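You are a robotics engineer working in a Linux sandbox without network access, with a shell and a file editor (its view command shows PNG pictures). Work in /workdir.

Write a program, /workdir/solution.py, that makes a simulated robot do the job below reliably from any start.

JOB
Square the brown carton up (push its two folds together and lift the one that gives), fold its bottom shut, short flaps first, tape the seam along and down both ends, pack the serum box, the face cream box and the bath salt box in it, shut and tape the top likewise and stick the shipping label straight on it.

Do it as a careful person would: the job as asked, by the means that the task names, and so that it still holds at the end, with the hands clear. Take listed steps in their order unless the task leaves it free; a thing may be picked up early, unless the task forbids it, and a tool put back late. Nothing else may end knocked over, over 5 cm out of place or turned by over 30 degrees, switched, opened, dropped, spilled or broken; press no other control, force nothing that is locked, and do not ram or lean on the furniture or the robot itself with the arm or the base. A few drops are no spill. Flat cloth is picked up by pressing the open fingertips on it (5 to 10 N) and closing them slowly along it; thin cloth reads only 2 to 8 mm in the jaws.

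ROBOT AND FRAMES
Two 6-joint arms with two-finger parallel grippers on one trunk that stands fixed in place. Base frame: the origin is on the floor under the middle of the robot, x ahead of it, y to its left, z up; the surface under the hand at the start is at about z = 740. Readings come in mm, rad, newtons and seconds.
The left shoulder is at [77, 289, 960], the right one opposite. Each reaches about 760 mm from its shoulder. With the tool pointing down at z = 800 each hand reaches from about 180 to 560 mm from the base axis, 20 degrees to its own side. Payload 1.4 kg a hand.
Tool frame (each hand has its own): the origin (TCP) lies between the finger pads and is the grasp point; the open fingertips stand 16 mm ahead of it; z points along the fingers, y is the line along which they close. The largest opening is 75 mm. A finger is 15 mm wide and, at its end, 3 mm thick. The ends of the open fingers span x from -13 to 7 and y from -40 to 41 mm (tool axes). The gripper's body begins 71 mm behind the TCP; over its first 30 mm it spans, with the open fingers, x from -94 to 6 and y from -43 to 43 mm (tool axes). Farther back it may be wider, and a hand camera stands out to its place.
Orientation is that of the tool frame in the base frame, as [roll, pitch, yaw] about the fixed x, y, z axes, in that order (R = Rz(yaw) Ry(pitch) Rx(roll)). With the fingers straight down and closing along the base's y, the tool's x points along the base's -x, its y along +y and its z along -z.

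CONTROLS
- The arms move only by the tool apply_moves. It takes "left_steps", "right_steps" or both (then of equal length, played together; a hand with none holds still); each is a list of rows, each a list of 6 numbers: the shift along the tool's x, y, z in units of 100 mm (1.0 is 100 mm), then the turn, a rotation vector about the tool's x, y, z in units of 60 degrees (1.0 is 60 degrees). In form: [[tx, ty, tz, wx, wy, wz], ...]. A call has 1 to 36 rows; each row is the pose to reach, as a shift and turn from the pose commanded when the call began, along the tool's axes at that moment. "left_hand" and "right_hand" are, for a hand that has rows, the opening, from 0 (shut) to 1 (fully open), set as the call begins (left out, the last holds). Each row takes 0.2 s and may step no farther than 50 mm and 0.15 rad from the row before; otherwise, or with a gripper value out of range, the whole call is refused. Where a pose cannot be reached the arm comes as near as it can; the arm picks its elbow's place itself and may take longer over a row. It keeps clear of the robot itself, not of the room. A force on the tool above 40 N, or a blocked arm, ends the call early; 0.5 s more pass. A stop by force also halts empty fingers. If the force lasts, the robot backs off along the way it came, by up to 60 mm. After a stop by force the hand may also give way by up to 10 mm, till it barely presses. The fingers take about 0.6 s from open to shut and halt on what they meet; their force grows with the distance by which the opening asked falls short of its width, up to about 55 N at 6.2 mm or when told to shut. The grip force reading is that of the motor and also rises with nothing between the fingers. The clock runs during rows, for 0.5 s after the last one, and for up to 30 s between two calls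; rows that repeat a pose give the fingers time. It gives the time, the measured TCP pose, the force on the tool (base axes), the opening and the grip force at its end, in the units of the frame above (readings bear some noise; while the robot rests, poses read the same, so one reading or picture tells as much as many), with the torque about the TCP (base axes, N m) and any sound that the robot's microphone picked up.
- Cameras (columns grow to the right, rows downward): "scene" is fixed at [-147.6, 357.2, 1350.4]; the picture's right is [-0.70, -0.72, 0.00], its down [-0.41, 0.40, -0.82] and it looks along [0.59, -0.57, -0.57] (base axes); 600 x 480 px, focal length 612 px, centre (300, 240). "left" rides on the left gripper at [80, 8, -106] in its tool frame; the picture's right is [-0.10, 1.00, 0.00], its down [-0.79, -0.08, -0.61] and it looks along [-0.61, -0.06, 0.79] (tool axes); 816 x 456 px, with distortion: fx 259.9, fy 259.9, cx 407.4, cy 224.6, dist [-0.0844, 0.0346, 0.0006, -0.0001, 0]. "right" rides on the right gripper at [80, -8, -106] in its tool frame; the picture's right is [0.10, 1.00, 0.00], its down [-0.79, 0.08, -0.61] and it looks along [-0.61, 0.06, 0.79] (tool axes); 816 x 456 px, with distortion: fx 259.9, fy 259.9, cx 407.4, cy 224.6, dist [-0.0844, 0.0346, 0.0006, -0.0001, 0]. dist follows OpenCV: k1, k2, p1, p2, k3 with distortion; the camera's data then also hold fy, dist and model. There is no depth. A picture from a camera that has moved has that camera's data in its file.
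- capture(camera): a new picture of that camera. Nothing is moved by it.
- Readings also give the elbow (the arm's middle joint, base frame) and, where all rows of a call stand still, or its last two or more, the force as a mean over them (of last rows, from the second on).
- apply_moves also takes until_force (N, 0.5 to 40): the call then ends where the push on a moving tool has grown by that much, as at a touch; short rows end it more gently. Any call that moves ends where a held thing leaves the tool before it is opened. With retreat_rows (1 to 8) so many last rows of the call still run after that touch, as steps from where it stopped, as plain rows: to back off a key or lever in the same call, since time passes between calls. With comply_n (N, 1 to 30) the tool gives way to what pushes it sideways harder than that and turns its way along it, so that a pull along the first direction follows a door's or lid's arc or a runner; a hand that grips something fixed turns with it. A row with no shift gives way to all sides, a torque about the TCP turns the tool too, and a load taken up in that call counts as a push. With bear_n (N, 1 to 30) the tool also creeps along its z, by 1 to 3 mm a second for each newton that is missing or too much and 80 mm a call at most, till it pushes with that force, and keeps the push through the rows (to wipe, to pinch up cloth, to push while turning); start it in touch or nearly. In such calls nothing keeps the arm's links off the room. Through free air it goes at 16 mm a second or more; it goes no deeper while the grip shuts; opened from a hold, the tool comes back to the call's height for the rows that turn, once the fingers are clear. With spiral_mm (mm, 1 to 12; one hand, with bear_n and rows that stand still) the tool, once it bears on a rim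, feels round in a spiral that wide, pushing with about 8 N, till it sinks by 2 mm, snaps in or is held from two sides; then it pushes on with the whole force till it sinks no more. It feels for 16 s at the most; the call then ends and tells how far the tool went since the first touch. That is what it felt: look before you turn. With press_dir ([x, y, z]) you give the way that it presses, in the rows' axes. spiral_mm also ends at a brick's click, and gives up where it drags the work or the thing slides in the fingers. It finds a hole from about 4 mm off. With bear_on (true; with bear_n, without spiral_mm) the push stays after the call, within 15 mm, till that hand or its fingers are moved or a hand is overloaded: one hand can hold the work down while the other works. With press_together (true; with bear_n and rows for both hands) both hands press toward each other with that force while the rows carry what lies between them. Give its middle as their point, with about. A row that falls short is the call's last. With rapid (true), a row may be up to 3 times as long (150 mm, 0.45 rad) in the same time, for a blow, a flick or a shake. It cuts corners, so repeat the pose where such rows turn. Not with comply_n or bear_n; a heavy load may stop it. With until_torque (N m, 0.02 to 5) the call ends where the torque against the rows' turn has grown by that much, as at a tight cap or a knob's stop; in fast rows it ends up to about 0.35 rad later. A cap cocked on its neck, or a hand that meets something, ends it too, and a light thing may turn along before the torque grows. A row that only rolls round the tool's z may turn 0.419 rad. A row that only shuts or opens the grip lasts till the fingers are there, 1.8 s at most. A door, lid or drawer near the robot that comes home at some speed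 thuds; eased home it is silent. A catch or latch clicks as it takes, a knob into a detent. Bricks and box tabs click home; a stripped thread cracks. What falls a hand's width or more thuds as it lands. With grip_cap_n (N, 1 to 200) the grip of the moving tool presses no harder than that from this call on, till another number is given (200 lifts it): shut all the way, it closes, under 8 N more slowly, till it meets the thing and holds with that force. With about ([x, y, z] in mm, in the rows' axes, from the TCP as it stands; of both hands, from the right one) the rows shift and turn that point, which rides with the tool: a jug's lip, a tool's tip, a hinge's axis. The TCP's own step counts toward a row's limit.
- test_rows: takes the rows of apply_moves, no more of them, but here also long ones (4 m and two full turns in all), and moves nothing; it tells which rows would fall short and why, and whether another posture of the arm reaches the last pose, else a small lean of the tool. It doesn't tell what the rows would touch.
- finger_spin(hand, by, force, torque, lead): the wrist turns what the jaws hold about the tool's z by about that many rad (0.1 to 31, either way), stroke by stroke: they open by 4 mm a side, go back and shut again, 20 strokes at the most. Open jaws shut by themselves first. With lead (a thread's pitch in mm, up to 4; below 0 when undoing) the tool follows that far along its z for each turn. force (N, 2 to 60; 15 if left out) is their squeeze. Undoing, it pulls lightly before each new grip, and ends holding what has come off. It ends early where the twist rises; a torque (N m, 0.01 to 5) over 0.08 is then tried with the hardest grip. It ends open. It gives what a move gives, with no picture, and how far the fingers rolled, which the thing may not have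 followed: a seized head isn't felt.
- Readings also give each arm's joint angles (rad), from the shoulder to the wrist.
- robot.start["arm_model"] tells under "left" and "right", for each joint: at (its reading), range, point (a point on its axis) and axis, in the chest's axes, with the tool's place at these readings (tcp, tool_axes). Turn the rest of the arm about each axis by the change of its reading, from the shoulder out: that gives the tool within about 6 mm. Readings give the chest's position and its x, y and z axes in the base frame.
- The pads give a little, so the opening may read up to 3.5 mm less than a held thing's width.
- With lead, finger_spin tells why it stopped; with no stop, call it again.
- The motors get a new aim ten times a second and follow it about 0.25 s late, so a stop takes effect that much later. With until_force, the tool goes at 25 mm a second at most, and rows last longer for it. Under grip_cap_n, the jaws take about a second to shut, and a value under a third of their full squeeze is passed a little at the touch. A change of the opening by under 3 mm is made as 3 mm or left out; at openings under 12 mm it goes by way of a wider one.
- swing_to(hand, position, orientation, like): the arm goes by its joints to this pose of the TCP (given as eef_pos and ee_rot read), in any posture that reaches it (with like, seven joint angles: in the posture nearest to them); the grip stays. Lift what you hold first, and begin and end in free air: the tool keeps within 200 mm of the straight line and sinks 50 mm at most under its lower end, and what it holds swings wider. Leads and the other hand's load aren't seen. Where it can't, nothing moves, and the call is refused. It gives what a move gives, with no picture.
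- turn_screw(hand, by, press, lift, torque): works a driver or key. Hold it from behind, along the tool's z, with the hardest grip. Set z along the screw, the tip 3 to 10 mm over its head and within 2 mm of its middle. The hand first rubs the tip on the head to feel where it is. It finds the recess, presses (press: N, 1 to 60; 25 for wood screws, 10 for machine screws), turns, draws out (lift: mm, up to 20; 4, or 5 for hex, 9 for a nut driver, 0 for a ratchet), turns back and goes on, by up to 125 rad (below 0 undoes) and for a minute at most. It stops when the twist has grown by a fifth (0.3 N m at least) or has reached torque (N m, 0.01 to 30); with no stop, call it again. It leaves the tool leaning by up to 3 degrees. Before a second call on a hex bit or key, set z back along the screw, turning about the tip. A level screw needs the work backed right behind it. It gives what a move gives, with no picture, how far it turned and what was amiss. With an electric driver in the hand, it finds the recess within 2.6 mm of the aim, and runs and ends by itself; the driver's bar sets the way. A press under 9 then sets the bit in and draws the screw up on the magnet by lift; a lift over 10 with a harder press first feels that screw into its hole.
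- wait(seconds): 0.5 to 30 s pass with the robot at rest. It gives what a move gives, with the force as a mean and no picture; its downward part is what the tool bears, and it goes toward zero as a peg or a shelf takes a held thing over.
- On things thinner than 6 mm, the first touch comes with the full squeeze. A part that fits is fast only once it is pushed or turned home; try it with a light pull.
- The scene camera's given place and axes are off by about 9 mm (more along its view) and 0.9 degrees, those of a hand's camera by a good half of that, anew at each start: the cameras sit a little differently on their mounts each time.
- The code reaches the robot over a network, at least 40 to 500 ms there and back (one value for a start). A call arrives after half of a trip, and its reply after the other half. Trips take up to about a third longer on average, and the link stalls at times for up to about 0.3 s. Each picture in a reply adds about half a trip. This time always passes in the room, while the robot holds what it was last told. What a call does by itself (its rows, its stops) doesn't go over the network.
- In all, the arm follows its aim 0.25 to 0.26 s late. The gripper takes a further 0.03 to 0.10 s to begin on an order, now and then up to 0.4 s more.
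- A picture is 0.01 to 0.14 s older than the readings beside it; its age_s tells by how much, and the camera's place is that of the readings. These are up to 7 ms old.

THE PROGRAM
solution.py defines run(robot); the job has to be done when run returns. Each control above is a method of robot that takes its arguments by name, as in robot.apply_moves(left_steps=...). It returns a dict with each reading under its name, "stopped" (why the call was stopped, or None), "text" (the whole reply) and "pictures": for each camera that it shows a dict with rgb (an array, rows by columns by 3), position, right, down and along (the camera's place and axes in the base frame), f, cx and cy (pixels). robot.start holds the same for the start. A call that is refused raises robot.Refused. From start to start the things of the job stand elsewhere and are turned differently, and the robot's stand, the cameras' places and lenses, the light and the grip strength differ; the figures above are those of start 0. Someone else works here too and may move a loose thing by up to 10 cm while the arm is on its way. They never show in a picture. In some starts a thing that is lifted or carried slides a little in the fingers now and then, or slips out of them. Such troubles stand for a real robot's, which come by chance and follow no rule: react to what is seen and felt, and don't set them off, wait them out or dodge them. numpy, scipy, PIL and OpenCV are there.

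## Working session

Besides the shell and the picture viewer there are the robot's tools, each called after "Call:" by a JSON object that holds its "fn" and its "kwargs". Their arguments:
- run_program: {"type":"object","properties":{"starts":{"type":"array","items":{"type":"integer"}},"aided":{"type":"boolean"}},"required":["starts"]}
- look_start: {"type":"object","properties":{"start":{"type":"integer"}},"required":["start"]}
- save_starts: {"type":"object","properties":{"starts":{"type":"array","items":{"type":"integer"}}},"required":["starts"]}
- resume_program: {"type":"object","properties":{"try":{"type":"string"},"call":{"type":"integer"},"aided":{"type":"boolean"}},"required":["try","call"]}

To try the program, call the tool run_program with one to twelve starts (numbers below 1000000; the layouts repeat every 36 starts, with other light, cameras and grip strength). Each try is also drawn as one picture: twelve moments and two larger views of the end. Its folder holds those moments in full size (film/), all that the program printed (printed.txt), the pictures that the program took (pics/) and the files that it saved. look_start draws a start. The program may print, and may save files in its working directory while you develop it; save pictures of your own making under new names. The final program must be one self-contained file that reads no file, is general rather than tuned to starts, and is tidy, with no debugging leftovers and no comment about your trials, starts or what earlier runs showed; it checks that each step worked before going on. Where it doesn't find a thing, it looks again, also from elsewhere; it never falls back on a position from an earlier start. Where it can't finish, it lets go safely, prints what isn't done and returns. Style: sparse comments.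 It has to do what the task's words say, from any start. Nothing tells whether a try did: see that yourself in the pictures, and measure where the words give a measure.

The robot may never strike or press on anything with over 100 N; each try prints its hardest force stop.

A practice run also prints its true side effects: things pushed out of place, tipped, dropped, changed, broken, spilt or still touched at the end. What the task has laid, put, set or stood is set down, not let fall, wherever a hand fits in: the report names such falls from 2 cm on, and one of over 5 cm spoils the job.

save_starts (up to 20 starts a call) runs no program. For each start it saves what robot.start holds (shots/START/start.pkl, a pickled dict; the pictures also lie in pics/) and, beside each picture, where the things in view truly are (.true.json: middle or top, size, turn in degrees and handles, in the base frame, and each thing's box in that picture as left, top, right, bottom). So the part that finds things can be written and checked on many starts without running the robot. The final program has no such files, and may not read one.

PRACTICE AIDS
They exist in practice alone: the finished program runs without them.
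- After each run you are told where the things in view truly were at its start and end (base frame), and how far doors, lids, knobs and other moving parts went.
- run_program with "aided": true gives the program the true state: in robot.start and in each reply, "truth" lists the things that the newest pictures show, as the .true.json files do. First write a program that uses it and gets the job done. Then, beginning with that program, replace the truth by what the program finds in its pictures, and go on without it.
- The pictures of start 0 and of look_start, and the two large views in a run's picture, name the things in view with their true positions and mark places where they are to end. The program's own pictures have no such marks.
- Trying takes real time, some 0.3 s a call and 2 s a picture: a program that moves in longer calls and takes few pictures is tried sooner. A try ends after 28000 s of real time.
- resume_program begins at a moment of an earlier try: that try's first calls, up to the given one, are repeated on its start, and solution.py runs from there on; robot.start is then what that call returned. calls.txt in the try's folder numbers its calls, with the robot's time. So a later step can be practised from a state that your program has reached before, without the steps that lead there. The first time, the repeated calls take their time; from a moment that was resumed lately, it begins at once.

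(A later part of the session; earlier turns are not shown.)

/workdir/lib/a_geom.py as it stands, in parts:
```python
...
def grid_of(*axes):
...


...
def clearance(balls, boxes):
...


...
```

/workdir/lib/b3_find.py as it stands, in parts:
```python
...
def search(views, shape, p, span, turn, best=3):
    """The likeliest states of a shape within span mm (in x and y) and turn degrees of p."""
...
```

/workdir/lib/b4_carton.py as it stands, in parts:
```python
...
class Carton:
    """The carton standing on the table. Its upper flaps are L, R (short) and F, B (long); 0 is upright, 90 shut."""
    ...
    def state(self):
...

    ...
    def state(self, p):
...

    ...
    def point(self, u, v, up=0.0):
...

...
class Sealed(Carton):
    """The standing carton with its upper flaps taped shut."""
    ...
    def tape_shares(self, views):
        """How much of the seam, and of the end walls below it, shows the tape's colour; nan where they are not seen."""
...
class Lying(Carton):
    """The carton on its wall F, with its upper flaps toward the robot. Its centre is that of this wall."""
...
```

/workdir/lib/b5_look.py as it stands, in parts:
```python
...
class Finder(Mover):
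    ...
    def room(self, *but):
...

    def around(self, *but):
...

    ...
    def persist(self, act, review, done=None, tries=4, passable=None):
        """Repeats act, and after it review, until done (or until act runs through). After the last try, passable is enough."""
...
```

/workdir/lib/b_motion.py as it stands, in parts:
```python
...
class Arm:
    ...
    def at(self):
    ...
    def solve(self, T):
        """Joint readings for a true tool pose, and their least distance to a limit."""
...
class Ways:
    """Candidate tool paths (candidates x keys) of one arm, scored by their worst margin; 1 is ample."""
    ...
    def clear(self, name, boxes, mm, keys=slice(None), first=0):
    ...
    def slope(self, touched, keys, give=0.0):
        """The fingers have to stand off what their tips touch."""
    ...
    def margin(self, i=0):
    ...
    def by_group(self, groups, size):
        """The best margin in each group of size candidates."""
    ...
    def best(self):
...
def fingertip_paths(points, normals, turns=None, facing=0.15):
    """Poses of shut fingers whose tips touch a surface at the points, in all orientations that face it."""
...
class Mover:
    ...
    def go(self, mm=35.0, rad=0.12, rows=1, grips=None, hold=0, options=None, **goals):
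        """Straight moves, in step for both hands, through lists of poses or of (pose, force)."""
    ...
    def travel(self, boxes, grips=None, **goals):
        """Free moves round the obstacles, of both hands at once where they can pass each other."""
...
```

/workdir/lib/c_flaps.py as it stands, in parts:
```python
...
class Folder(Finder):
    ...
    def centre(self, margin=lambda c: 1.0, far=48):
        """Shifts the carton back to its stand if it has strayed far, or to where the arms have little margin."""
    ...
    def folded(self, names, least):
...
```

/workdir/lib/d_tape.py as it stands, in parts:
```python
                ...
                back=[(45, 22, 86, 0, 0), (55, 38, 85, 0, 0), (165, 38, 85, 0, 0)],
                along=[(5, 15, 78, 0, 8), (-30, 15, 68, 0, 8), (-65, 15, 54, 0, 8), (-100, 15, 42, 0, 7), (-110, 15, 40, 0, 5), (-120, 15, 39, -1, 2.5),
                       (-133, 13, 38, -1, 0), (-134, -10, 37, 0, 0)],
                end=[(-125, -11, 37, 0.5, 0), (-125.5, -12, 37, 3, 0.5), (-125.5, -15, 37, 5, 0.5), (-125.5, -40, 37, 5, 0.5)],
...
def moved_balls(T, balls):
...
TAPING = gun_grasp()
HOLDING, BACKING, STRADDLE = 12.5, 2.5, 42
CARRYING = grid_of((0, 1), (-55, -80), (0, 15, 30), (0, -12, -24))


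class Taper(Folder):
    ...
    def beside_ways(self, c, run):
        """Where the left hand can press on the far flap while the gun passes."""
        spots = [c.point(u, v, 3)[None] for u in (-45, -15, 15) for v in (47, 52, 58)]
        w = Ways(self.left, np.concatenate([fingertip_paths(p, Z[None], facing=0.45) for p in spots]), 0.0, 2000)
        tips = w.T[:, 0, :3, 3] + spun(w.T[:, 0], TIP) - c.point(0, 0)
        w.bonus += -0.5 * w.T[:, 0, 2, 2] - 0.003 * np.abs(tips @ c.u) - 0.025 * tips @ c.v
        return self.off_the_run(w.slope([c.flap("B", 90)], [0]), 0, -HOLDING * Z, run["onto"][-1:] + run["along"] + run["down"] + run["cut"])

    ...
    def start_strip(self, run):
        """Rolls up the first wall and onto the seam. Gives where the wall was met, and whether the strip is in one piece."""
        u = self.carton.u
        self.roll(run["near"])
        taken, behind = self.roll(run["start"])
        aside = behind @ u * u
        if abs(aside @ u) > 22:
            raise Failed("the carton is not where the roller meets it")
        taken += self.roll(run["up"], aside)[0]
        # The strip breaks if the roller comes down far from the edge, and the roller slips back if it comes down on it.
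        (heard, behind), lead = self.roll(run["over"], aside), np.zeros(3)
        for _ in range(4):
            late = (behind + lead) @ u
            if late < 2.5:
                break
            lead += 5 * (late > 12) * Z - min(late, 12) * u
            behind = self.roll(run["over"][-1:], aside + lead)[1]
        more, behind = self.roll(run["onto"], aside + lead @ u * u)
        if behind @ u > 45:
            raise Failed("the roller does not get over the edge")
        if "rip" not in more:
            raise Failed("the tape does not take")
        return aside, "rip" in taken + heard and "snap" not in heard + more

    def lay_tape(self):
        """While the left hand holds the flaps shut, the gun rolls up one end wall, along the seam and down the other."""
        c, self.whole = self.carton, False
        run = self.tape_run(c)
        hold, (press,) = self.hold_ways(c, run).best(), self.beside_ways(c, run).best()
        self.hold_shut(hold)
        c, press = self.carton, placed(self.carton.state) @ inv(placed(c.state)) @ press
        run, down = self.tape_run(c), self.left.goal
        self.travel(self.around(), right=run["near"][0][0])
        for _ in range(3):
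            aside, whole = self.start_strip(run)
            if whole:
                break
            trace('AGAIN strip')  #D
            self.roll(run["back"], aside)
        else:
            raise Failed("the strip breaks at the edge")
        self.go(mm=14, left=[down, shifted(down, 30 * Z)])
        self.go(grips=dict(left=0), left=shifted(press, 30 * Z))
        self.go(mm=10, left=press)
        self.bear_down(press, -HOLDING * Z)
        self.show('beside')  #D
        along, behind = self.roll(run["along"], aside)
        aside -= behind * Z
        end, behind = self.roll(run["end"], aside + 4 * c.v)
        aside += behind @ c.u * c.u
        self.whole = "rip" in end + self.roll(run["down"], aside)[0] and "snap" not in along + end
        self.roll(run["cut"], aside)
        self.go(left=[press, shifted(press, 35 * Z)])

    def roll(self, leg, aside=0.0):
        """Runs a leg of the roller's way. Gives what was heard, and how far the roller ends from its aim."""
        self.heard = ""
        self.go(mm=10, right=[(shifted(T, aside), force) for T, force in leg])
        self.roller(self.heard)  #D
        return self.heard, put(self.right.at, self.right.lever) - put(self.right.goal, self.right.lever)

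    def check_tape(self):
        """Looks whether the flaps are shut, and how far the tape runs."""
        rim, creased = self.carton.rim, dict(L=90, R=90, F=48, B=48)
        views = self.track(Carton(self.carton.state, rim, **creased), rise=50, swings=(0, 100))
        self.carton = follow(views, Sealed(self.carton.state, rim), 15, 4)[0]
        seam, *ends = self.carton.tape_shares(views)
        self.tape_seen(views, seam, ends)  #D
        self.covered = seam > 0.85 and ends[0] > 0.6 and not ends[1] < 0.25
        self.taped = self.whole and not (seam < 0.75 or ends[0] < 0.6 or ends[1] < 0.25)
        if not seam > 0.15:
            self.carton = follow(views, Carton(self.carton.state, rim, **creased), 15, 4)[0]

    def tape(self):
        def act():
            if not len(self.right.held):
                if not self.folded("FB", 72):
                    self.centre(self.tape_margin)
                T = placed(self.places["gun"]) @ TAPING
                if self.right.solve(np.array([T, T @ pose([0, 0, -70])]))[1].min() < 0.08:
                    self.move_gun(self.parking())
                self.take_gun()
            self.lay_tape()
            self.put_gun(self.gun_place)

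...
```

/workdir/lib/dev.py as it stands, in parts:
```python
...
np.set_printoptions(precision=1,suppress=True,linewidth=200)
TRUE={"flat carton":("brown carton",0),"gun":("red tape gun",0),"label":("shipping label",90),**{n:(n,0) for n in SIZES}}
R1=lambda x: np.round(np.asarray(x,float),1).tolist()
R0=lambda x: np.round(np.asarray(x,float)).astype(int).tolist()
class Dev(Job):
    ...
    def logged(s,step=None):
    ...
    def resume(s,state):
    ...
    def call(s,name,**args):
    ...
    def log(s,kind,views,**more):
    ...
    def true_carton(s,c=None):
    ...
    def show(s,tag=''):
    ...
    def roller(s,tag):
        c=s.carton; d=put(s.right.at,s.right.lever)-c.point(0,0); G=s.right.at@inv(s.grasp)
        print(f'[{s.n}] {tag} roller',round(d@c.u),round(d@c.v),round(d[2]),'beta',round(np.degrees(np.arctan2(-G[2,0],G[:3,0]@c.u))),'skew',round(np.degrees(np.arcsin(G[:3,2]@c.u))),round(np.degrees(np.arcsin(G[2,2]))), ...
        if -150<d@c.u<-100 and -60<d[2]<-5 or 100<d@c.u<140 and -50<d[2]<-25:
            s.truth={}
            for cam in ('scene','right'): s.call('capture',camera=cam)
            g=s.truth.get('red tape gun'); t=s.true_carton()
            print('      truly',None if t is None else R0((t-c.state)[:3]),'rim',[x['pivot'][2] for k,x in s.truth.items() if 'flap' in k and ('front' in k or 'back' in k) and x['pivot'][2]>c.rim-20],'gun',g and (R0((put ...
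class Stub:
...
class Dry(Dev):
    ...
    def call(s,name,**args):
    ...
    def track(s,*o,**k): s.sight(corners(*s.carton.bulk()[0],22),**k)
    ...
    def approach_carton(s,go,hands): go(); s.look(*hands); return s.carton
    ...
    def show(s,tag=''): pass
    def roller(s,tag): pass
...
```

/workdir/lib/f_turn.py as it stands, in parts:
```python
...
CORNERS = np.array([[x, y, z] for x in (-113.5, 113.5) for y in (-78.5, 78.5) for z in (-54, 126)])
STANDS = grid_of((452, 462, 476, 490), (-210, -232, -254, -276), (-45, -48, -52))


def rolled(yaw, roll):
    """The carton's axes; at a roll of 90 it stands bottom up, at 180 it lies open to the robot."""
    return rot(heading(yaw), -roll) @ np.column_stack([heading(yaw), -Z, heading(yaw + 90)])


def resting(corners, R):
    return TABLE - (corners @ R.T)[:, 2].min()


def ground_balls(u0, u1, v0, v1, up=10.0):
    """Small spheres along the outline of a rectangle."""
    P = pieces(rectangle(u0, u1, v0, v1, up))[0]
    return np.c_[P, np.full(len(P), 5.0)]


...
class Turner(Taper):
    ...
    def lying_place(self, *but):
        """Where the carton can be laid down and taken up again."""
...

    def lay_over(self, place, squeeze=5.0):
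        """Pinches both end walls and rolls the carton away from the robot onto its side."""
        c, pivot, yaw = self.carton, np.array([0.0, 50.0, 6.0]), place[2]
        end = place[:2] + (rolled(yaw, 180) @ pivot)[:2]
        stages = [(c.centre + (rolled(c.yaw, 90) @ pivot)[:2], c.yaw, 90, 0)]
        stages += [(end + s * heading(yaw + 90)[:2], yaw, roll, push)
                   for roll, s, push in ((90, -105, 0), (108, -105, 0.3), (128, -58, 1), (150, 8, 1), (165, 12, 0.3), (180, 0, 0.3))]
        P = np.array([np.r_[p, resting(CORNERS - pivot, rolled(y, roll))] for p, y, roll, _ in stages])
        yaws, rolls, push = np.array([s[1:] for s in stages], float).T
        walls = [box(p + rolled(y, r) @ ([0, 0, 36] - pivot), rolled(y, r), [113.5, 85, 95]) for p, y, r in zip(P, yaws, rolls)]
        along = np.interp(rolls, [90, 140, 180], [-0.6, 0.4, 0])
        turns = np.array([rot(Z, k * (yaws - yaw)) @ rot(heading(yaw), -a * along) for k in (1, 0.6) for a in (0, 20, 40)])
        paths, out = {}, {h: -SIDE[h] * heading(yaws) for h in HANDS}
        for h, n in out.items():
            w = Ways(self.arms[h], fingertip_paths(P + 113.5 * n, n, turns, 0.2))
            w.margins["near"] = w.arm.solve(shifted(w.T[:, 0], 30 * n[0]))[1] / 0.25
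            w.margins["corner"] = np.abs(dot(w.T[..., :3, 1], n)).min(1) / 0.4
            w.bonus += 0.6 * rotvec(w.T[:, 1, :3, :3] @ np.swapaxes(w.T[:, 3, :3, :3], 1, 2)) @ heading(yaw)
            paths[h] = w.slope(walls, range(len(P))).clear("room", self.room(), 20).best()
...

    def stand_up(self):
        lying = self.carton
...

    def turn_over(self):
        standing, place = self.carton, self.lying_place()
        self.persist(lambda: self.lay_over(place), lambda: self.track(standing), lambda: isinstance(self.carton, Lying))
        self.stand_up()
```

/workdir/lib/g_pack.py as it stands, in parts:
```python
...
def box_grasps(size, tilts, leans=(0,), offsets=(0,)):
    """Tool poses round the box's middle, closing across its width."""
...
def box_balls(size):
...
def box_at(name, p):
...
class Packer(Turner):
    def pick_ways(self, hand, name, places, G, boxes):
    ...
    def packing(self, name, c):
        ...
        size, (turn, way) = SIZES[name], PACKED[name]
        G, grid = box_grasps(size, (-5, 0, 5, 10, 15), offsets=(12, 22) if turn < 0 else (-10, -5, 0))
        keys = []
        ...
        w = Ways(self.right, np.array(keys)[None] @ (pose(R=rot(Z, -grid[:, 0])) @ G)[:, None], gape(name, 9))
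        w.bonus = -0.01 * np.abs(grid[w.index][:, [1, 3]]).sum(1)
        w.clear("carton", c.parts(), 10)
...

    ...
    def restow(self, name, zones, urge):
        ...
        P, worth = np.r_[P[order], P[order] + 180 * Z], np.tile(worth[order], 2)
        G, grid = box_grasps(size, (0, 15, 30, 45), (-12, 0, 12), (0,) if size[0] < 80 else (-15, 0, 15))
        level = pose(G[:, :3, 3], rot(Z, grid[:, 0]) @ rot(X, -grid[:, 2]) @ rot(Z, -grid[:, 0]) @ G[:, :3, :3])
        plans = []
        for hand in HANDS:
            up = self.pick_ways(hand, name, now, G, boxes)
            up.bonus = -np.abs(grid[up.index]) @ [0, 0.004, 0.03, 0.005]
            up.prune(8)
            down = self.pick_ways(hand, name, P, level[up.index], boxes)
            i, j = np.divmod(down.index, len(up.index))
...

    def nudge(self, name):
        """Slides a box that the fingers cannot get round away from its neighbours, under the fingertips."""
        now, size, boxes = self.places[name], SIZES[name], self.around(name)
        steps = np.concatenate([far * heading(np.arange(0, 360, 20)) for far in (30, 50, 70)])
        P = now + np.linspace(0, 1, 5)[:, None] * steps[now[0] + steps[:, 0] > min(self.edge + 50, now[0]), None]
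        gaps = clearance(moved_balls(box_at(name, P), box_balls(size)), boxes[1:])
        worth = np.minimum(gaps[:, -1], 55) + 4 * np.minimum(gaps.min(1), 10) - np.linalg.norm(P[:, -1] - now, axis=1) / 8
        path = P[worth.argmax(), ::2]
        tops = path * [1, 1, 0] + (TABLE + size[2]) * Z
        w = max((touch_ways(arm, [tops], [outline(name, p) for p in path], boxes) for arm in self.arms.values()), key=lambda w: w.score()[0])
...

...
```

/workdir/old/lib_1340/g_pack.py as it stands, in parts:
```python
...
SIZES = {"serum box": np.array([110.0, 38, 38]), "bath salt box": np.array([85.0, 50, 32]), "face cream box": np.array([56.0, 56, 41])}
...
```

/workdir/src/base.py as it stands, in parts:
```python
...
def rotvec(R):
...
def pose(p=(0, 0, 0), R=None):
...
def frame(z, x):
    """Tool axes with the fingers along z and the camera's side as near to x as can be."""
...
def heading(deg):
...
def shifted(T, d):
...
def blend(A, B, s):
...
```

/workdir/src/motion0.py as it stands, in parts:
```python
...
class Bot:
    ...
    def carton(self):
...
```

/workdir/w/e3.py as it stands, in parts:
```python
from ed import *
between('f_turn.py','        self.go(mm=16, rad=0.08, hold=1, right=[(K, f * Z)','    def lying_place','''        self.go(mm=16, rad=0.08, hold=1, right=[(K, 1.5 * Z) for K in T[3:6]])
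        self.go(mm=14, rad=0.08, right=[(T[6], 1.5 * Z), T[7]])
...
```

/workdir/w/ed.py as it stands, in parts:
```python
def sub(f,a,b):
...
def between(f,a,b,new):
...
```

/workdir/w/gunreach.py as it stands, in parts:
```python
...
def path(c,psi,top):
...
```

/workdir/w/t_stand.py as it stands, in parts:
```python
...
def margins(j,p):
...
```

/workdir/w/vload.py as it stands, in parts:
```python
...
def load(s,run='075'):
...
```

```bash
cd /workdir/w; cat > t_pick.py <<'E'
from lload import *
seen=set()
for f in sorted(glob.glob('/workdir/runs/*/log*_survey.pkl'),reverse=True):
    run,st,n=re.search(r'runs/(\d+)_start(\d+)/log(\d+)',f).groups()
    if int(st)%36 in seen or int(run)<89: continue
    seen.add(int(st)%36)
    j=Dev(Stub()); 
    try: j.__dict__.update(pickle.load(open(f'/workdir/runs/{run}_start{st}/state{n}.pkl','rb')))
    except Exception as e: print(f,e); continue
    out=[]
    for name,size in SIZES.items():
        m=[]
        for leans in ((0,),(-12,12)):
            G,grid=box_grasps(size,(0,15,30,45),leans,(0,) if size[0]<80 else (-15,0,15))
            m.append(max(j.pick_ways(h,name,j.places[name],G,j.around(name,'flat carton')).margin(slice(None)).max() for h in HANDS))
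        out.append(f'{name[:5]} {R0(j.places[name][:2])} {m[0]:.1f}/{m[1]:.1f}'+(' <<<' if m[0]<0.5 else ''))
    print(int(st)%36,*out,sep=' | ')
E
python t_pick.py | sort -n; sed -n 1,75p ../lib/h_square.py
```

```text
0 | serum [293, 138] 1.9/1.3 | bath  [447, 31] 1.3/0.5 | face  [432, 133] 2.2/1.4
1 | serum [384, 129] 1.9/1.3 | bath  [487, 95] 1.3/0.5 | face  [453, 242] 2.2/1.4
2 | serum [338, 17] 1.9/1.3 | bath  [422, -62] 1.2/0.5 | face  [405, 86] 2.2/1.4
3 | serum [365, 23] 1.9/1.3 | bath  [487, 6] 1.2/0.5 | face  [435, 137] 2.2/1.4
4 | serum [245, -23] 1.7/1.3 | bath  [373, -74] 1.3/0.5 | face  [344, 78] 2.2/1.4
5 | serum [280, 298] 1.9/1.3 | bath  [428, 202] 1.2/0.5 | face  [377, 307] 2.2/1.4
6 | serum [251, -25] 1.9/1.3 | bath  [391, -26] 1.3/0.5 | face  [362, 98] 2.2/1.4
7 | serum [405, 57] 1.9/1.3 | bath  [491, 27] 1.3/0.5 | face  [518, 180] 2.2/1.4
8 | serum [383, 184] 1.9/1.3 | bath  [509, 118] 1.3/0.5 | face  [480, 285] 2.1/1.4
9 | serum [334, 245] 1.9/1.3 | bath  [437, 174] 1.3/0.5 | face  [470, 295] 2.2/1.4
10 | serum [342, 80] 1.9/1.3 | bath  [442, 37] 1.3/0.5 | face  [448, 196] 2.0/1.4
11 | serum [321, 66] 1.9/1.3 | bath  [380, -71] 1.3/0.5 | face  [432, 97] 2.2/1.4
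12 | serum [416, 115] 1.9/1.3 | bath  [551, 121] 1.2/0.4 | face  [487, 237] 2.2/1.4
13 | serum [314, 26] 1.9/1.3 | bath  [435, 17] 1.3/0.5 | face  [381, 128] 2.2/1.4
14 | serum [341, -35] 1.9/1.3 | bath  [439, -54] 1.3/0.5 | face  [462, 104] 2.2/1.4
15 | serum [420, 49] 1.9/1.3 | bath  [539, -15] 1.3/0.5 | face  [558, 143] 2.2/1.4
16 | serum [416, 146] 1.9/1.3 | bath  [478, 12] 1.3/0.5 | face  [525, 146] 2.1/1.4
17 | serum [389, 192] 1.9/1.3 | bath  [505, 79] 1.1/0.5 | face  [469, 190] 2.2/1.4
18 | serum [344, 225] 1.9/1.3 | bath  [465, 132] 1.3/0.5 | face  [461, 251] 2.2/1.4
19 | serum [251, 190] 1.9/1.3 | bath  [353, 61] 1.3/0.5 | face  [378, 229] 2.2/1.4
20 | serum [363, 16] 1.9/1.3 | bath  [474, -28] 1.3/0.5 | face  [457, 80] 2.2/1.4
21 | serum [349, 146] 1.9/1.3 | bath  [482, 58] 1.3/0.5 | face  [495, 196] 1.3/1.3
22 | serum [389, 200] 1.9/1.3 | bath  [466, 132] 1.3/0.5 | face  [472, 252] 2.2/1.4
23 | serum [235, 46] 1.7/1.3 | bath  [404, -37] 1.3/0.5 | face  [398, 91] 2.1/1.4
24 | serum [255, 185] 1.9/1.3 | bath  [356, 94] 1.3/0.5 | face  [363, 194] 1.9/1.4
25 | serum [258, 83] 1.6/1.3 | bath  [364, -64] 1.3/0.5 | face  [384, 90] 2.2/1.4
26 | serum [347, 8] 1.9/1.3 | bath  [439, -22] 1.3/0.5 | face  [456, 120] 2.2/1.4
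27 | serum [317, 185] 1.9/1.3 | bath  [447, 102] 0.7/0.5 | face  [427, 251] 2.1/1.4
28 | serum [264, 186] 1.9/1.3 | bath  [393, 123] 1.3/0.5 | face  [402, 248] 0.4/1.3 <<<
29 | serum [239, 77] 1.9/1.3 | bath  [386, 15] -0.6/-0.3 <<< | face  [334, 139] 2.2/1.4
30 | serum [326, 295] 1.9/1.3 | bath  [418, 187] 1.2/0.5 | face  [421, 299] 2.2/1.4
31 | serum [354, 24] 1.9/1.3 | bath  [485, -39] 1.3/0.5 | face  [464, 133] 2.2/1.4
32 | serum [447, 131] 1.9/1.3 | bath  [554, 134] 0.8/0.4 | face  [523, 228] 1.6/1.4
33 | serum [400, 90] 1.9/1.3 | bath  [503, 0] 1.3/0.5 | face  [481, 135] 2.2/1.4
34 | serum [308, 11] 1.9/1.3 | bath  [433, -24] 0.7/0.5 | face  [444, 130] 2.2/1.4
35 | serum [342, 74] 1.9/1.3 | bath  [490, -38] 1.3/0.5 | face  [467, 131] 2.1/1.4
from g_pack import *


# ---------------------------------------------------------------- squaring the carton up

FLAT_BALLS = ground_balls(-110, 260, -126, 126)
RISING_ANGLES = np.array([0.0, 30, 60, 99])
# The fold's angle and the push on it, along and down. Past upright, only the push down keeps the carton from sliding.
CREASING = np.array([[80, 3.2, 1.5], [90, 2.8, 4], [99, 1.9, 7.5], [108, 1, 7], [117, 0.3, 6.5], [126, 0, 6], [136, 0, 6.5]])
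OVER = np.array([14.0, 0, 56])


def backing_poses():
    """The left fingertips on the table at the near fold, in the flat carton's frame."""
    tilt, pitch, twist = grid_of((32, 40), (0, 12), (-15, 0, 15)).T
    R = rot(Z, twist) @ rot(X, pitch) @ rot(Y, -tilt) @ frame(-Z, -Y)
    return touching(np.array([[-134.0, 0, 35], [-112, 0, 0]]), Z, R[:, None]), -0.01 * (tilt + pitch + np.abs(twist))


FOLD_TURNS = grid_of((0, 12, 24, 34), (-12, 0, 12))
AT_FOLD = (rot(Z, FOLD_TURNS[:, 1]) @ rot(X, FOLD_TURNS[:, 0]))[:, None] @ frame(-Z, -Y)


def lifting_poses(angles):
    """The shut right fingertips at the far fold as it rises."""
    a = np.radians(angles)
    tips = np.c_[112 + 150 * np.cos(a) + np.interp(angles, [0, 15], [0, 3]), 0 * a, np.maximum(150 * np.sin(a) - 2.5, 2)]
    return touching(tips, Z, np.broadcast_to(AT_FOLD, (len(AT_FOLD), len(a), 3, 3)))


def straddling_poses(angles):
    """The open right hand astride that fold, one finger behind it and one on top."""
    a, R = np.radians(angles), rot(Y, 18) @ AT_FOLD
    behind = np.c_[114 + 150 * np.cos(a) - 23 / np.tan(np.maximum(a, 1.25)), 0 * a, 150 * np.sin(a) - 19]
    outer = np.sign(R[..., :1, 1]) * R[..., 1]
    return touching(behind - 37.5 * outer, Z, np.broadcast_to(R, (len(R), len(a), 3, 3)))


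def between(a, b, steps):
    """Places of the flat carton on its way from a to each of b, turning about its middle."""
    a, b = (np.r_["-1", p[..., :2] + 75 * heading(p[..., 2])[..., :2], p[..., 2:]] for p in (a, b))
    P = a + np.linspace(0, 1, steps)[:, None] * (b - a)[..., None, :]
    return P - 75 * heading(P[..., 2])


class Squarer(Packer):
    def square_ways(self, places, *but):
        ways = []
        rising = np.concatenate([lifting_poses(RISING_ANGLES), shifted(straddling_poses(np.array([26.0, 80, 136])), np.outer([1, 0, 0], OVER))], 1)
        for arm, (local, bonus) in ((self.left, backing_poses()), (self.right, (rising, -0.01 * np.abs(FOLD_TURNS).sum(1)))):
            T = (placed(places)[..., None, None, :, :] @ local).reshape(-1, local.shape[1], 4, 4)
            w = Ways(arm, T, 0.0, len(T))
            w.bonus, w.size = bonus[w.index % len(local)], len(local)
            ways.append(w.clear("room", self.things("flat carton", *but), 20, slice(2)))
        return ways

    def flat_margins(self, P, *but):
        """How well the carton can be squared up at each of these places."""
        support = np.minimum(P[:, 0] - 85, np.minimum(P[:, 0] - 135 * heading(P[:, 2])[:, 0], P[:, 0] + 200 * heading(P[:, 2])[:, 0]) - 10)
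        room = clearance(moved_balls(placed(P), ground_balls(-175, 100, -126, 126, 55)), self.things("flat carton", *but))
        return np.min([w.by_group(len(P), w.size) for w in self.square_ways(P, *but)] + [1 + (support - self.edge) / 30, room / 15], 0)

    def tip_margin(self, p, *but):
        return self.tip_ways(p, ON_FLAPS, "flat carton", *but).margin() + 0.2

    def flat_place(self):
        """The best place for squaring the carton up and tipping it, and its margin."""
        now, best = self.places["flat carton"], np.array([480.0, -240, -82])
        for steps in (grid_of(range(-50, 51, 25), range(-125, 151, 25), range(-16, 17, 8)), grid_of(*[range(-16, 17, 8)] * 2, range(-6, 7, 3))):
            P = np.r_[[now], best + steps]
            path = moved_balls(placed(between(now, P, 5)), FLAT_BALLS)
            gaps = clearance(path, self.things(*MOVABLE))
            margin = np.minimum(self.flat_margins(P, *SIZES), 1 + np.min(gaps - np.minimum(gaps[:, :1], 20), 1) / 18)
            in_the_way = sum(clearance(path, [outline(name, self.places[name])]).min(1) < 10 for name in SIZES)
            in_the_way += sum(np.linalg.norm(P[:, :2] - 170 * heading(P[:, 2])[:, :2] - self.places[name][:2], axis=1) < 105 for name in SIZES)
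```

```bash
cd /workdir/w; cp -r ../lib ../old/lib_103; cat ed.py; python - <<'E'
from ed import *
between('g_pack.py','def box_grasps','def box_balls','''def box_grasps(size, tilts, offsets):
    """Tool poses round the box's middle, closing across its width."""
    grid = grid_of((0, 90, 180, 270) if size[0] == size[1] else (0, 180), tilts, offsets)
    turn, tilt, offset = grid.T
    return pose(R=rot(Z, turn)) @ pose(np.outer(offset, X) + (size[2] / 2 - 3) * Z, rot(Y, tilt) @ frame(-Z, X)), grid


def shifting_grasps(size):
    return box_grasps(size, (0, 15, 30, 45), (0,) if size[0] < 80 else (-15, 0, 15))


''')
E
sed -n 10,30p ../lib/g_pack.py
```

```text
def sub(f,a,b):
    f='/workdir/lib/'+f; s=open(f).read(); assert s.count(a)==1,(f,a,s.count(a)); open(f,'w').write(s.replace(a,b))
def between(f,a,b,new):
    f='/workdir/lib/'+f; s=open(f).read(); i=s.index(a); j=s.index(b,i) if b else len(s); open(f,'w').write(s[:i]+new+s[j:])
FLOOR = TABLE + 7


def box_grasps(size, tilts, offsets):
    """Tool poses round the box's middle, closing across its width."""
    grid = grid_of((0, 90, 180, 270) if size[0] == size[1] else (0, 180), tilts, offsets)
    turn, tilt, offset = grid.T
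    return pose(R=rot(Z, turn)) @ pose(np.outer(offset, X) + (size[2] / 2 - 3) * Z, rot(Y, tilt) @ frame(-Z, X)), grid


def shifting_grasps(size):
    return box_grasps(size, (0, 15, 30, 45), (0,) if size[0] < 80 else (-15, 0, 15))


def box_balls(size):
    r = min(size[1], size[2]) / 2
    return np.array([[x, y, 0, r * 1.15] for x in np.linspace(-1, 1, 3) * (size[0] / 2 - r) for y in (r - size[1] / 2, size[1] / 2 - r)])


def box_at(name, p):
    return placed(p, TABLE + SIZES[name][2] / 2)
```

```bash
cd /workdir/w; python - <<'E'
from ed import *
sub('g_pack.py',"offsets=(12, 22) if turn < 0 else (-10, -5, 0))","(12, 22) if turn < 0 else (-10, -5, 0))")
sub('g_pack.py',"np.abs(grid[w.index][:, [1, 3]]).sum(1)","np.abs(grid[w.index, 1:]).sum(1)")
between('g_pack.py','        G, grid = box_grasps(size, (0, 15, 30, 45), (-12','        for hand in HANDS:','''        (G, grid), plans = shifting_grasps(size), []
''')
sub('g_pack.py',"@ [0, 0.004, 0.03, 0.005]","@ [0, 0.004, 0.005]")
sub('g_pack.py',"level[up.index]","G[up.index]")
between('g_pack.py','    def nudge','        path = P[worth','''    def nudge(self, name):
        """Slides a box that the fingers cannot get round to where they can, under the fingertips."""
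        now, size, boxes = self.places[name], SIZES[name], self.around(name)
        steps, G = np.concatenate([far * heading(np.arange(0, 360, 20)) for far in (30, 50, 70)]), shifting_grasps(size)[0]
        P = now + np.linspace(0, 1, 5)[:, None] * steps[now[0] + steps[:, 0] > min(self.edge + 50, now[0]), None]
        gaps = clearance(moved_balls(box_at(name, P), box_balls(size)), boxes[1:] + TRUNK)
        later = np.max([self.pick_ways(h, name, P[:, -1], G, boxes).by_group(len(P), len(G)) for h in HANDS], 0)
        worth = 30 * np.minimum(later, 1.1) + np.minimum(gaps[:, -1], 55) + 4 * np.minimum(gaps.min(1), 10) - np.linalg.norm(P[:, -1] - now, axis=1) / 8
''')

between('f_turn.py','    def lay_over','    def stand_up','''    def end_ways(self, c, stages):
        """Ways of the fingertips on both end walls of the shut carton, as it goes through stages of (the pivot's x and y, yaw, roll)."""
        stages = np.r_[[pivot_stage(c.state, ROLLS[c.rim])], stages]
        yaws, rolls = stages[:, 2:].T
        R = rolled(yaws, rolls)
        P = np.c_[stages[:, :2], TABLE - ((CORNERS - PIVOT) @ R[:, 2].T).min(0)]
        walls = [box(p + K @ ([0, 0, 36] - PIVOT), K, [113.5, 85, 95]) for p, K in zip(P, R)]
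        along, axis = np.interp(rolls, [90, 140, 180], [-0.6, 0.4, 0]), heading(yaws[-1])
        turns = np.array([rot(Z, k * (yaws - yaws[-1])) @ rot(axis, -a * along) for k in (1, 0.6) for a in (0, 20, 40)])
        ways = {}
        for h in HANDS:
            n = -SIDE[h] * heading(yaws)
            w = Ways(self.arms[h], fingertip_paths(P + 113.5 * n, n, turns, 0.2))
            w.margins["near"] = w.arm.solve(shifted(w.T[:, 0], 30 * n[0]))[1] / 0.25
            w.margins["corner"] = np.abs(dot(w.T[..., :3, 1], n)).min(1) / 0.4
            w.bonus += 0.6 * rotvec(w.T[:, 1, :3, :3] @ np.swapaxes(w.T[:, 3, :3, :3], 1, 2)) @ axis
            ways[h] = w.slope(walls, range(len(P))).clear("room", self.room(), 20)
        return ways

    def lead_ends(self, stages, pushes, after):
        """Pinches both end walls and takes the carton through the stages; after is what it should then be."""
        paths = {h: w.best() for h, w in self.end_ways(self.carton, stages).items()}
        out = {h: -SIDE[h] * heading(np.r_[self.carton.yaw, stages[:, 2]]) for h in HANDS}
        near = {h: shifted(T[0], 30 * out[h][0]) for h, T in paths.items()}
        self.approach_carton(lambda: self.travel(self.around(), dict.fromkeys(HANDS, 0), **near), HANDS)
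        self.go(mm=12, **{h: shifted(T[0], 3 * out[h][0]) for h, T in paths.items()})
        keys = {h: [(T, -SQUEEZE * n - p * Z) for T, n, p in zip(paths[h], out[h], [0, *pushes])] for h in HANDS}
        self.go(rows=4, hold=1, **{h: k[0] for h, k in keys.items()})
        self.show('pinch')  #D
        self.carton = after
        self.go(mm=16, hold=1, **{h: k[1:] for h, k in keys.items()})
        self.show('lying')  #D
        self.go(rows=3, **{h: [T[-1], shifted(T[-1], 30 * out[h][-1] + 10 * Z)] for h, T in paths.items()})

    def shift(self):
        """A shut carton has no flap to be taken by, so it is slid between the fingertips."""
        c = self.carton
        if not self.folded("FB", 72):
            return super().shift()
        stages = np.linspace(*(pivot_stage(p, ROLLS[c.rim]) for p in (c.state, self.stand)), 4)[1:]
        self.lead_ends(stages, [0.3] * 3, c.at(np.r_[self.stand, c.state[3:]]))

    def lay_over(self, place):
        """Rolls the carton away from the robot onto its side; it swings between the fingertips."""
        stages = pivot_stage(place, 180) + np.c_[LAYING[:, 1:2] * heading(place[2] + 90), LAYING[:, 0] - 180]
        self.centre(lambda c: min(w.margin() for w in self.end_ways(c, stages).values()))
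        self.lead_ends(stages, LAYING[:, 2], Lying(place, ON_BOTTOM))

''')
between('f_turn.py','    def turn_over',None,'''    def turn_over(self):
        def review():
            views = self.track(Sealed(place, ON_FLAPS), Carton(place, ON_BOTTOM), Sealed(self.stands[ON_FLAPS], ON_FLAPS))
            # Only the tape tells a carton that has fallen back from one that has rolled on to its bottom.
            if not isinstance(self.carton, Lying):
                c = Sealed(self.carton.state, ON_FLAPS)
                self.carton = c if c.tape_shares(views)[0] > 0.4 else Carton(c.state, ON_BOTTOM)

        place = self.lying_place()
        self.persist(lambda: self.lay_over(place), review, lambda: self.carton.rim == ON_BOTTOM)
        self.stand_up()
''')
between('f_turn.py','def rolled','def ground_balls','''def rolled(yaw, roll):
    """The carton's axes; at a roll of 90 it stands bottom up, at 180 it lies open to the robot, at 270 it stands upright."""
    return rot(heading(yaw), -roll) @ frame(heading(yaw + 90), heading(yaw))


def pivot_stage(place, roll):
    return np.r_[place[:2] + (rolled(place[2], roll) @ PIVOT)[:2], place[2], roll]


''')
sub('f_turn.py','''(-45, -48, -52))
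''','''(-45, -48, -52))
ROLLS = {ON_FLAPS: 90, ON_BOTTOM: 270}
PIVOT, SQUEEZE = np.array([0.0, 50.0, 6.0]), 5.0
# The carton's roll as it is laid over, how far ahead of its last place the pivot is then, and the push down.
LAYING = np.array([(90, -105, 0), (108, -105, 0.3), (128, -58, 1), (150, 8, 1), (165, 12, 0.3), (180, 0, 0.3)])
''')
E
grep -n "resting(\|rolled(" ../lib/*.py; python - <<'E'
import sys; sys.path.insert(0,'/workdir/w')
from lload import *
yaw=-40.;print(rolled(yaw,128)-rot(heading(yaw),-128)@np.column_stack([heading(yaw),-Z,heading(yaw+90)]))
print(rolled(np.array([-40.,-50]),np.array([128.,100]))[0]-rolled(yaw,128), rolled(-40.,np.array([128.,100])).shape)
E
```

```text
../lib/f_turn.py:15:def rolled(yaw, roll):
../lib/f_turn.py:21:    return np.r_[place[:2] + (rolled(place[2], roll) @ PIVOT)[:2], place[2], roll]
../lib/f_turn.py:61:        start, end = (np.r_[(p[:2] + (rolled(p[2], roll) @ foot)[:2]), p[2]] for p, roll in ((place, 180), (self.stands[rim], 270)))
../lib/f_turn.py:66:            K, D, H = (rolled(yaw, 180 + a + 0 * first) for a in (roll, roll + bend, np.maximum(roll + bend, first)))
../lib/f_turn.py:107:        R = rolled(yaws, rolls)
[[0. 0. 0.]
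 [0. 0. 0.]
 [0. 0. 0.]]
[[0. 0. 0.]
 [0. 0. 0.]
 [0. 0. 0.]] (2, 3, 3)
```

```bash
cd /workdir/w; python - <<'E'
from ed import *
sub('f_turn.py',"c if c.tape_shares(views)[0] > 0.4 else Carton(c.state, ON_BOTTOM)","Carton(c.state, ON_BOTTOM) if c.tape_shares(views)[0] < 0.4 else c")
E
cat > ../solution.py <<'E'
import sys; sys.path.insert(0,'/workdir/lib')
from dev import *
class End(BaseException): pass
class T(Dev):
    def probe(s):
        c=s.carton; d=put(s.right.at,s.right.lever)-c.point(0,0); G=s.right.at@inv(s.grasp)
        s.truth={}
        for cam in ('scene','right','left'): s.call('capture',camera=cam)
        g=s.truth.get('red tape gun'); t=s.true_carton()
        if t is None or not g: print('     no truth'); return
        cv=(Sealed(t,c.rim).point(d@c.u,0)-c.point(d@c.u,0))@c.v; go=(put(s.G,g['centre'])-G[:3,3])@G[:3,:3]
        print('      PROBE lat',R1(d@c.v),R1(29-go[2]),R1(-cv),'=',R1(d@c.v+29-go[2]-cv),'flaps',R1(t[4:]),'gun',R0(go),g['tilt'],g.get('yaw'),'carton',R1(t[2]),'left',R0((put(s.left.at,TIP)-c.point(0,0))@np.c_[c.u,c.v,Z]),flush=True)
    def roll(s,leg,aside=0.0):
        if len(leg)!=8:
            r=super().roll(leg,aside)
            if len(leg)==5: s.probe()
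            return r
        s.probe()
        keys=[(blend(s.right.goal,shifted(leg[0][0],aside),0.5),leg[0][1])]
        for a,b in zip(leg[:3],leg[1:4]): keys+=[(shifted(a[0],aside),a[1]),(shifted(blend(a[0],b[0],.5),aside),a[1])]
        keys+=[(shifted(leg[3][0],aside),leg[3][1])]
        for k in keys: super().roll([k]); s.probe()
        raise End
def run(robot):
    j=T(robot).resume('103_start76/state143'); j.logged(j.tape)
E
```

```text
(no output)
```

Call:
{"fn": "resume_program", "kwargs": {"try": "103_start76", "call": 143, "aided": true}}

```text
start 76: the program ran to its end; ended at 383 s after 61 calls; force stops 0; side effects: carton back bottom is still touched; tape gun is still touched; picture: runs/104_start76/film.png
truly, at the start (base frame, mm): brown carton middle [407.0, -317.0, 742.0], turned -90.0 degrees; serum box middle [255.0, -20.0, 759.0], turned -150.0 degrees; brown carton inside top [362.0, -317.0, 818.0], turned -90.0 degrees; face cream box middle [351.0, 81.0, 760.0], turned -93.0 degrees; bath salt box middle [383.0, -69.0, 756.0], turned -45.0 degrees; shipping label middle [523.0, -61.0, 815.0], turned -92.0 degrees; brown carton left bottom flap middle [322.0, -282.0, 748.0], turned to 0.0 degrees (shut 90.0, open 0.0); brown carton front bottom flap middle [318.0, -317.0, 742.0], turned to 0.0 degrees (shut 90.0, open 0.0); brown carton left wall middle [407.0, -282.0, 748.0], turned to 2.0 degrees (shut 90.0, open 0.0); brown carton back bottom flap middle [319.0, -467.0, 751.0], turned to 0.0 degrees (shut 90.0, open 0.0); brown carton left top flap middle [492.0, -282.0, 748.0], turned to 0.0 degrees (shut 90.0, open 0.0); brown carton back wall middle [407.0, -467.0, 751.0], turned to 178.0 degrees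 (shut 90.0, open 0.0); brown carton front top flap middle [496.0, -317.0, 742.0], turned to 0.0 degrees (shut 90.0, open 0.0); brown carton right bottom flap middle [323.0, -502.0, 744.0], turned to -0.0 degrees (shut 90.0, open 0.0); brown carton right wall middle [408.0, -502.0, 744.0], turned to 2.0 degrees (shut 90.0, open 0.0); brown carton back top flap middle [496.0, -467.0, 751.0], turned to 0.0 degrees (shut 90.0, open 0.0)
truly, at the end (base frame, mm): brown carton middle [406.0, -301.0, 866.0], turned -44.0 degrees; serum box middle [255.0, -20.0, 759.0], turned -150.0 degrees; brown carton inside top [459.0, -246.0, 911.0], turned -44.0 degrees; face cream box middle [351.0, 81.0, 760.0], turned -93.0 degrees; bath salt box middle [381.0, -34.0, 756.0], turned -89.0 degrees; shipping label middle [523.0, -61.0, 815.0], turned -92.0 degrees; brown carton back bottom flap middle [491.0, -222.0, 917.0], turned to 90.4 degrees (shut 90.0, open 0.0); brown carton left bottom flap middle [407.0, -198.0, 911.0], turned to 92.7 degrees (shut 90.0, open 0.0); red tape gun middle [334.0, -132.0, 1060.0], turned -47.0 degrees; brown carton back wall middle [517.0, -194.0, 866.0], turned to 92.4 degrees (shut 90.0, open 0.0); brown carton left wall middle [381.0, -170.0, 866.0], turned to 87.6 degrees (shut 90.0, open 0.0); brown carton front bottom flap middle [433.0, -273.0, 917.0], turned to 90.4 degrees (shut 90.0, open 0.0); brown carton right bottom flap middle [516.0, -298.0, 910.0], turned to 94.4 degrees (shut 90.0, open 0.0); brown carton back top flap middle [517.0, -195.0, 778.0], turned to 0.6 degrees (shut 90.0, open 0.0); brown carton left top flap middle [381.0, -170.0, 782.0], turned to -0.0 degrees (shut 90.0, open 0.0); brown carton right wall middle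 [542.0, -325.0, 866.0], turned to 87.6 degrees (shut 90.0, open 0.0)
truly, parts that move: brown carton left bottom flap turns from 90 (shut) to 0 (open) degrees: 0 at the start, 0 to 158.6 on the way, 92.7 at the end; brown carton front bottom flap turns from 90 (shut) to 0 (open) degrees: 0 at the start, -11.9 to 90.4 on the way, 90.4 at the end; brown carton left wall turns from 90 (shut) to 0 (open) degrees: 2 at the start, 2 to 135 on the way, 87.6 at the end; brown carton back bottom flap turns from 90 (shut) to 0 (open) degrees: 0 at the start, -28.2 to 90.4 on the way, 90.4 at the end; brown carton left top flap turns from 90 (shut) to 0 (open) degrees: 0 at the start, 0 to 0 on the way, -0 at the end; brown carton back wall turns from 90 (shut) to 0 (open) degrees: 178 at the start, 45 to 178 on the way, 92.4 at the end; brown carton front top flap turns from 90 (shut) to 0 (open) degrees: 0 at the start, 0 to 1.5 on the way, 1 at the end; brown carton right bottom flap turns from 90 (shut) to 0 (open) degrees: -0 at the start, -0 to 161.5 on the way, 94.4 at the end
calls 204 t 382.4 truth used | 0
```

```bash
cd /workdir; d=$(ls -d runs/104*); grep -vE "way (left|right)|spot gun|gun gripped|truly" $d/log.txt | cut -c1-170 | head -60
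```

```text
[150] confirm [0, -1, 1] 0.63 64 true [-3, -2, 0]
[151] t=344.0 halfway | l p=[381,-187,950] e=[-4,0,1]/1 W=[1,-1,-8] o=75.0 | r p=[272,-749,843] e=[2,0,1]/0 W=[0,0,0] o=21.8
[152] t=345.1 held | l p=[385,-186,932] e=[0,1,-1]/1 W=[2,-2,-13] o=41.5 | r p=[272,-749,843] e=[2,0,1]/0 W=[0,0,0] o=21.8
[154] HELD lateral above [-3, 2] seen [-4, -7] 0.6 34 true [-3, -4]
    straddle 3.9
[156]  roller 165 4 -71 beta 84 skew 1 0 F [0, -1, 1]
[157]  roller 124 1 -67 beta 85 skew 0 0 F [-5, 0, 1]
[158] heard: rip roller 124 1 -39 beta 85 skew 0 0 F [-5, 0, 1]
[161] heard: rip roller 106 2 18 beta 85 skew 0 0 F [0, 0, 0]
[162] heard: rip, rip roller 42 -4 11 beta 89 skew 0 1 F [0, 0, -8]
      PROBE lat -4.0 -3.8 -1.5 = -9.4 flaps [92.7, 94.4, 90.4, 90.4] gun [-3, -4, 33] 90 -53.0 carton -45.1 left [-82, 4, 3]
[169] t=368.6 beside | l p=[455,-171,925] e=[1,1,-6]/1 W=[0,1,-13] o=0.0 | r p=[499,-301,1125] e=[-2,-1,-3]/1 W=[0,0,-8] o=21.8
      PROBE lat -3.6 -5.0 -1.5 = -10.2 flaps [92.7, 94.4, 90.4, 90.4] gun [-2, -4, 34] 90 -55.0 carton -45.1 left [-45, 53, 1]
[173] heard: rip roller 31 -4 11 beta 82 skew -1 0 F [0, 0, -8]
      PROBE lat -3.7 -4.9 -1.4 = -10.1 flaps [92.7, 94.4, 90.4, 90.4] gun [-4, -4, 34] 90 -47.0 carton -45.1 left [-45, 53, 1]
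[177] heard: rip roller 6 -6 11 beta 78 skew -1 1 F [0, 1, -8]
      PROBE lat -5.6 -4.7 -1.2 = -11.5 flaps [92.7, 94.4, 90.4, 90.4] gun [-4, -3, 34] 89 -49.0 carton -45.1 left [-45, 53, 0]
[181] heard: rip roller -12 -7 10 beta 73 skew -1 1 F [0, 1, -8]
      PROBE lat -6.7 -4.4 -1.0 = -12.1 flaps [92.7, 94.4, 90.4, 90.4] gun [-4, -2, 33] 89 -47.0 carton -45.1 left [-45, 53, 0]
[185] heard: rip roller -30 -8 10 beta 68 skew -1 1 F [0, 1, -8]
      PROBE lat -7.7 -4.3 -0.9 = -12.9 flaps [92.7, 94.4, 90.4, 90.4] gun [-4, -2, 33] 89 -47.0 carton -45.1 left [-45, 53, 0]
[189] heard: rip roller -43 -7 10 beta 61 skew -1 1 F [0, 0, -7]
      PROBE lat -6.6 -5.0 -0.8 = -12.4 flaps [92.7, 94.4, 90.4, 90.4] gun [-3, -1, 34] 89 -47.0 carton -45.1 left [-45, 53, 0]
[193] heard: rip roller -64 -7 9 beta 54 skew -1 1 F [0, 0, -7]
      PROBE lat -6.8 -4.2 -0.6 = -11.6 flaps [92.7, 94.4, 90.4, 90.4] gun [-3, 0, 33] 89 -47.0 carton -45.1 left [-45, 53, 2]
[197] heard: rip roller -79 -7 8 beta 48 skew -1 1 F [-1, 0, -7]
      PROBE lat -7.4 -3.7 -0.4 = -11.6 flaps [92.7, 94.4, 90.4, 90.4] gun [-4, 1, 33] 89 -47.0 carton -45.1 left [-45, 54, 2]
[201] heard: rip roller -96 -8 9 beta 41 skew -1 1 F [-1, -1, -5]
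      PROBE lat -7.5 -2.4 -0.3 = -10.2 flaps [92.7, 94.4, 90.4, 90.4] gun [-3, 0, 31] 88 -47.0 carton -45.1 left [-45, 54, 1]
Traceback (most recent call last):
  File "/workdir/lib/dev.py", line 15, in logged
    try: (step or s.run)()
         ~~~~~~~~~~~~~~~^^
  File "/workdir/lib/d_tape.py", line 291, in tape
    self.persist(act, review, lambda: self.taped, 5, lambda: self.covered)
    ~~~~~~~~~~~~^^^^^^^^^^^^^^^^^^^^^^^^^^^^^^^^^^^^^^^^^^^^^^^^^^^^^^^^^^
  File "/workdir/lib/b5_look.py", line 183, in persist
    act()
    ~~~^^
  File "/workdir/lib/d_tape.py", line 281, in act
    self.lay_tape()
    ~~~~~~~~~~~~~^^
  File "/workdir/lib/d_tape.py", line 245, in lay_tape
    along, behind = self.roll(run["along"], aside)
                    ~~~~~~~~~^^^^^^^^^^^^^^^^^^^^^
  File "solution.py", line 23, in roll
    raise End
<run_path>.End
```

```bash
cd /workdir/w; python - <<'E'
from ed import *
sub('d_tape.py','''                along=[(5, 15, 78, 0, 8), (-30, 15, 68, 0, 8), (-65, 15, 54, 0, 8), (-100, 15, 42, 0, 7), (-110, 15, 40, 0, 5), (-120, 15, 39, -1, 2.5),
                       (-133, 13, 38, -1, 0), (-134, -10, 37, 0, 0)],''','''                along=[(5, 15, 78, 0, 8), (-30, 15, 68, 0, 8), (-65, 15, 54, 0, 8)],
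                off=[(-100, 15, 42, 0, 7), (-110, 15, 40, 0, 5), (-120, 15, 39, -1, 2.5), (-133, 13, 38, -1, 0), (-134, -10, 37, 0, 0)],''')
sub('d_tape.py','run["along"] + run["down"]','run["along"] + run["off"] + run["down"]')
sub('d_tape.py','''        along, behind = self.roll(run["along"], aside)
        aside -= behind * Z
        end, behind = self.roll(run["end"], aside + 4 * c.v)
''','''        along = "".join(self.roll([key], aside)[0] for key in run["along"])
        off, behind = self.roll(run["off"], aside)
        aside -= behind * Z
        end, behind = self.roll(run["end"], aside)
''')
sub('d_tape.py','"snap" not in along + end','"snap" not in along + off + end')
between('d_tape.py','    def roll(self','    def check_tape','''    def roll(self, leg, aside=0.0):
        """Runs a leg of the roller's way, steering against its drift. Gives what was heard, and how far the roller ends from its aim."""
        self.heard, c = "", self.carton
        self.go(mm=10, right=[(shifted(T, aside + (SIDESLIP[c.rim] + self.steer) * c.v), force) for T, force in leg])
        self.roller(self.heard)  #D
        behind = put(self.right.at, self.right.lever) - put(self.right.goal, self.right.lever)
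        self.steer = np.clip(0.3 * self.steer - 0.7 * behind @ c.v, -12, 12) * (np.linalg.norm(self.right.push) > 3)
        return self.heard, behind

''')
sub('d_tape.py','''        u = self.carton.u
        self.roll(run["near"])''','''        u, self.steer = self.carton.u, 0.0
        self.roll(run["near"])''')
sub('d_tape.py','''HOLDING, BACKING, STRADDLE = 12.5, 2.5, 42
''','''HOLDING, BACKING, STRADDLE = 12.5, 2.5, 42
# How far the unread give of the two loaded arms takes the roller off the seam.
SIDESLIP = {ON_FLAPS: 7.0, ON_BOTTOM: 1.0}
''')
sub('d_tape.py','''                if not self.folded("FB", 72):
                    self.centre(self.tape_margin)
''','''                self.centre(self.tape_margin)
''')
sub('dev.py','''        if -150<d@c.u<-100 and -60<d[2]<-5 or 100<d@c.u<140 and -50<d[2]<-25:''','''        if -130<d@c.u<-100 and -60<d[2]<-25 or 100<d@c.u<140 and -50<d[2]<-25 or -80<d@c.u<-48 and d[2]<20:''')
E
cat > ../solution.py <<'E'
import sys; sys.path.insert(0,'/workdir/lib')
from dev import *
def run(robot):
    j=Dev(robot).resume('103_start76/state143')
    def go():
        j.tape()
        stand=j.stands[ON_FLAPS].copy()
        j.stands[ON_FLAPS]=np.array([480.,-263,-34]); j.shift(); j.track(); j.stands[ON_FLAPS]=stand
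        j.turn_over()
    j.logged(go)
E
cat dryall.sh; bash dryall.sh 4 0 2>&1 | tail -20
```

```text
cd /workdir; for k in ${@:-0 1 3 4 6 9 11 17 22 23 30 32}; do python lib/dev.py $k; done > w/dryA.txt 2>&1; grep -E "layout|RETRY|failed|CURVE|flat | stand |views|Error" w/dryA.txt | cut -c1-120 | tr '\n' ' ' | sed 's/######## /\n/g; s/, /,/g; s/  */ /g; s/\.0//g'; echo

layout 4 stand 917 [452,-254,-45] 0.4 0.4 stand 843 [462,-276,-48] 0.5 0.5 flat [407,-317,-90] [414,-340,-77] 1 views 80 calls 269 t 758 
layout 0 stand 917 [452,-210,-48] 0.9 2 stand 843 [476,-232,-48] 0.9 1.5 flat [471,-199,-131] [463,-224,-74] 1.3 views 80 calls 267 t 757.6 
```

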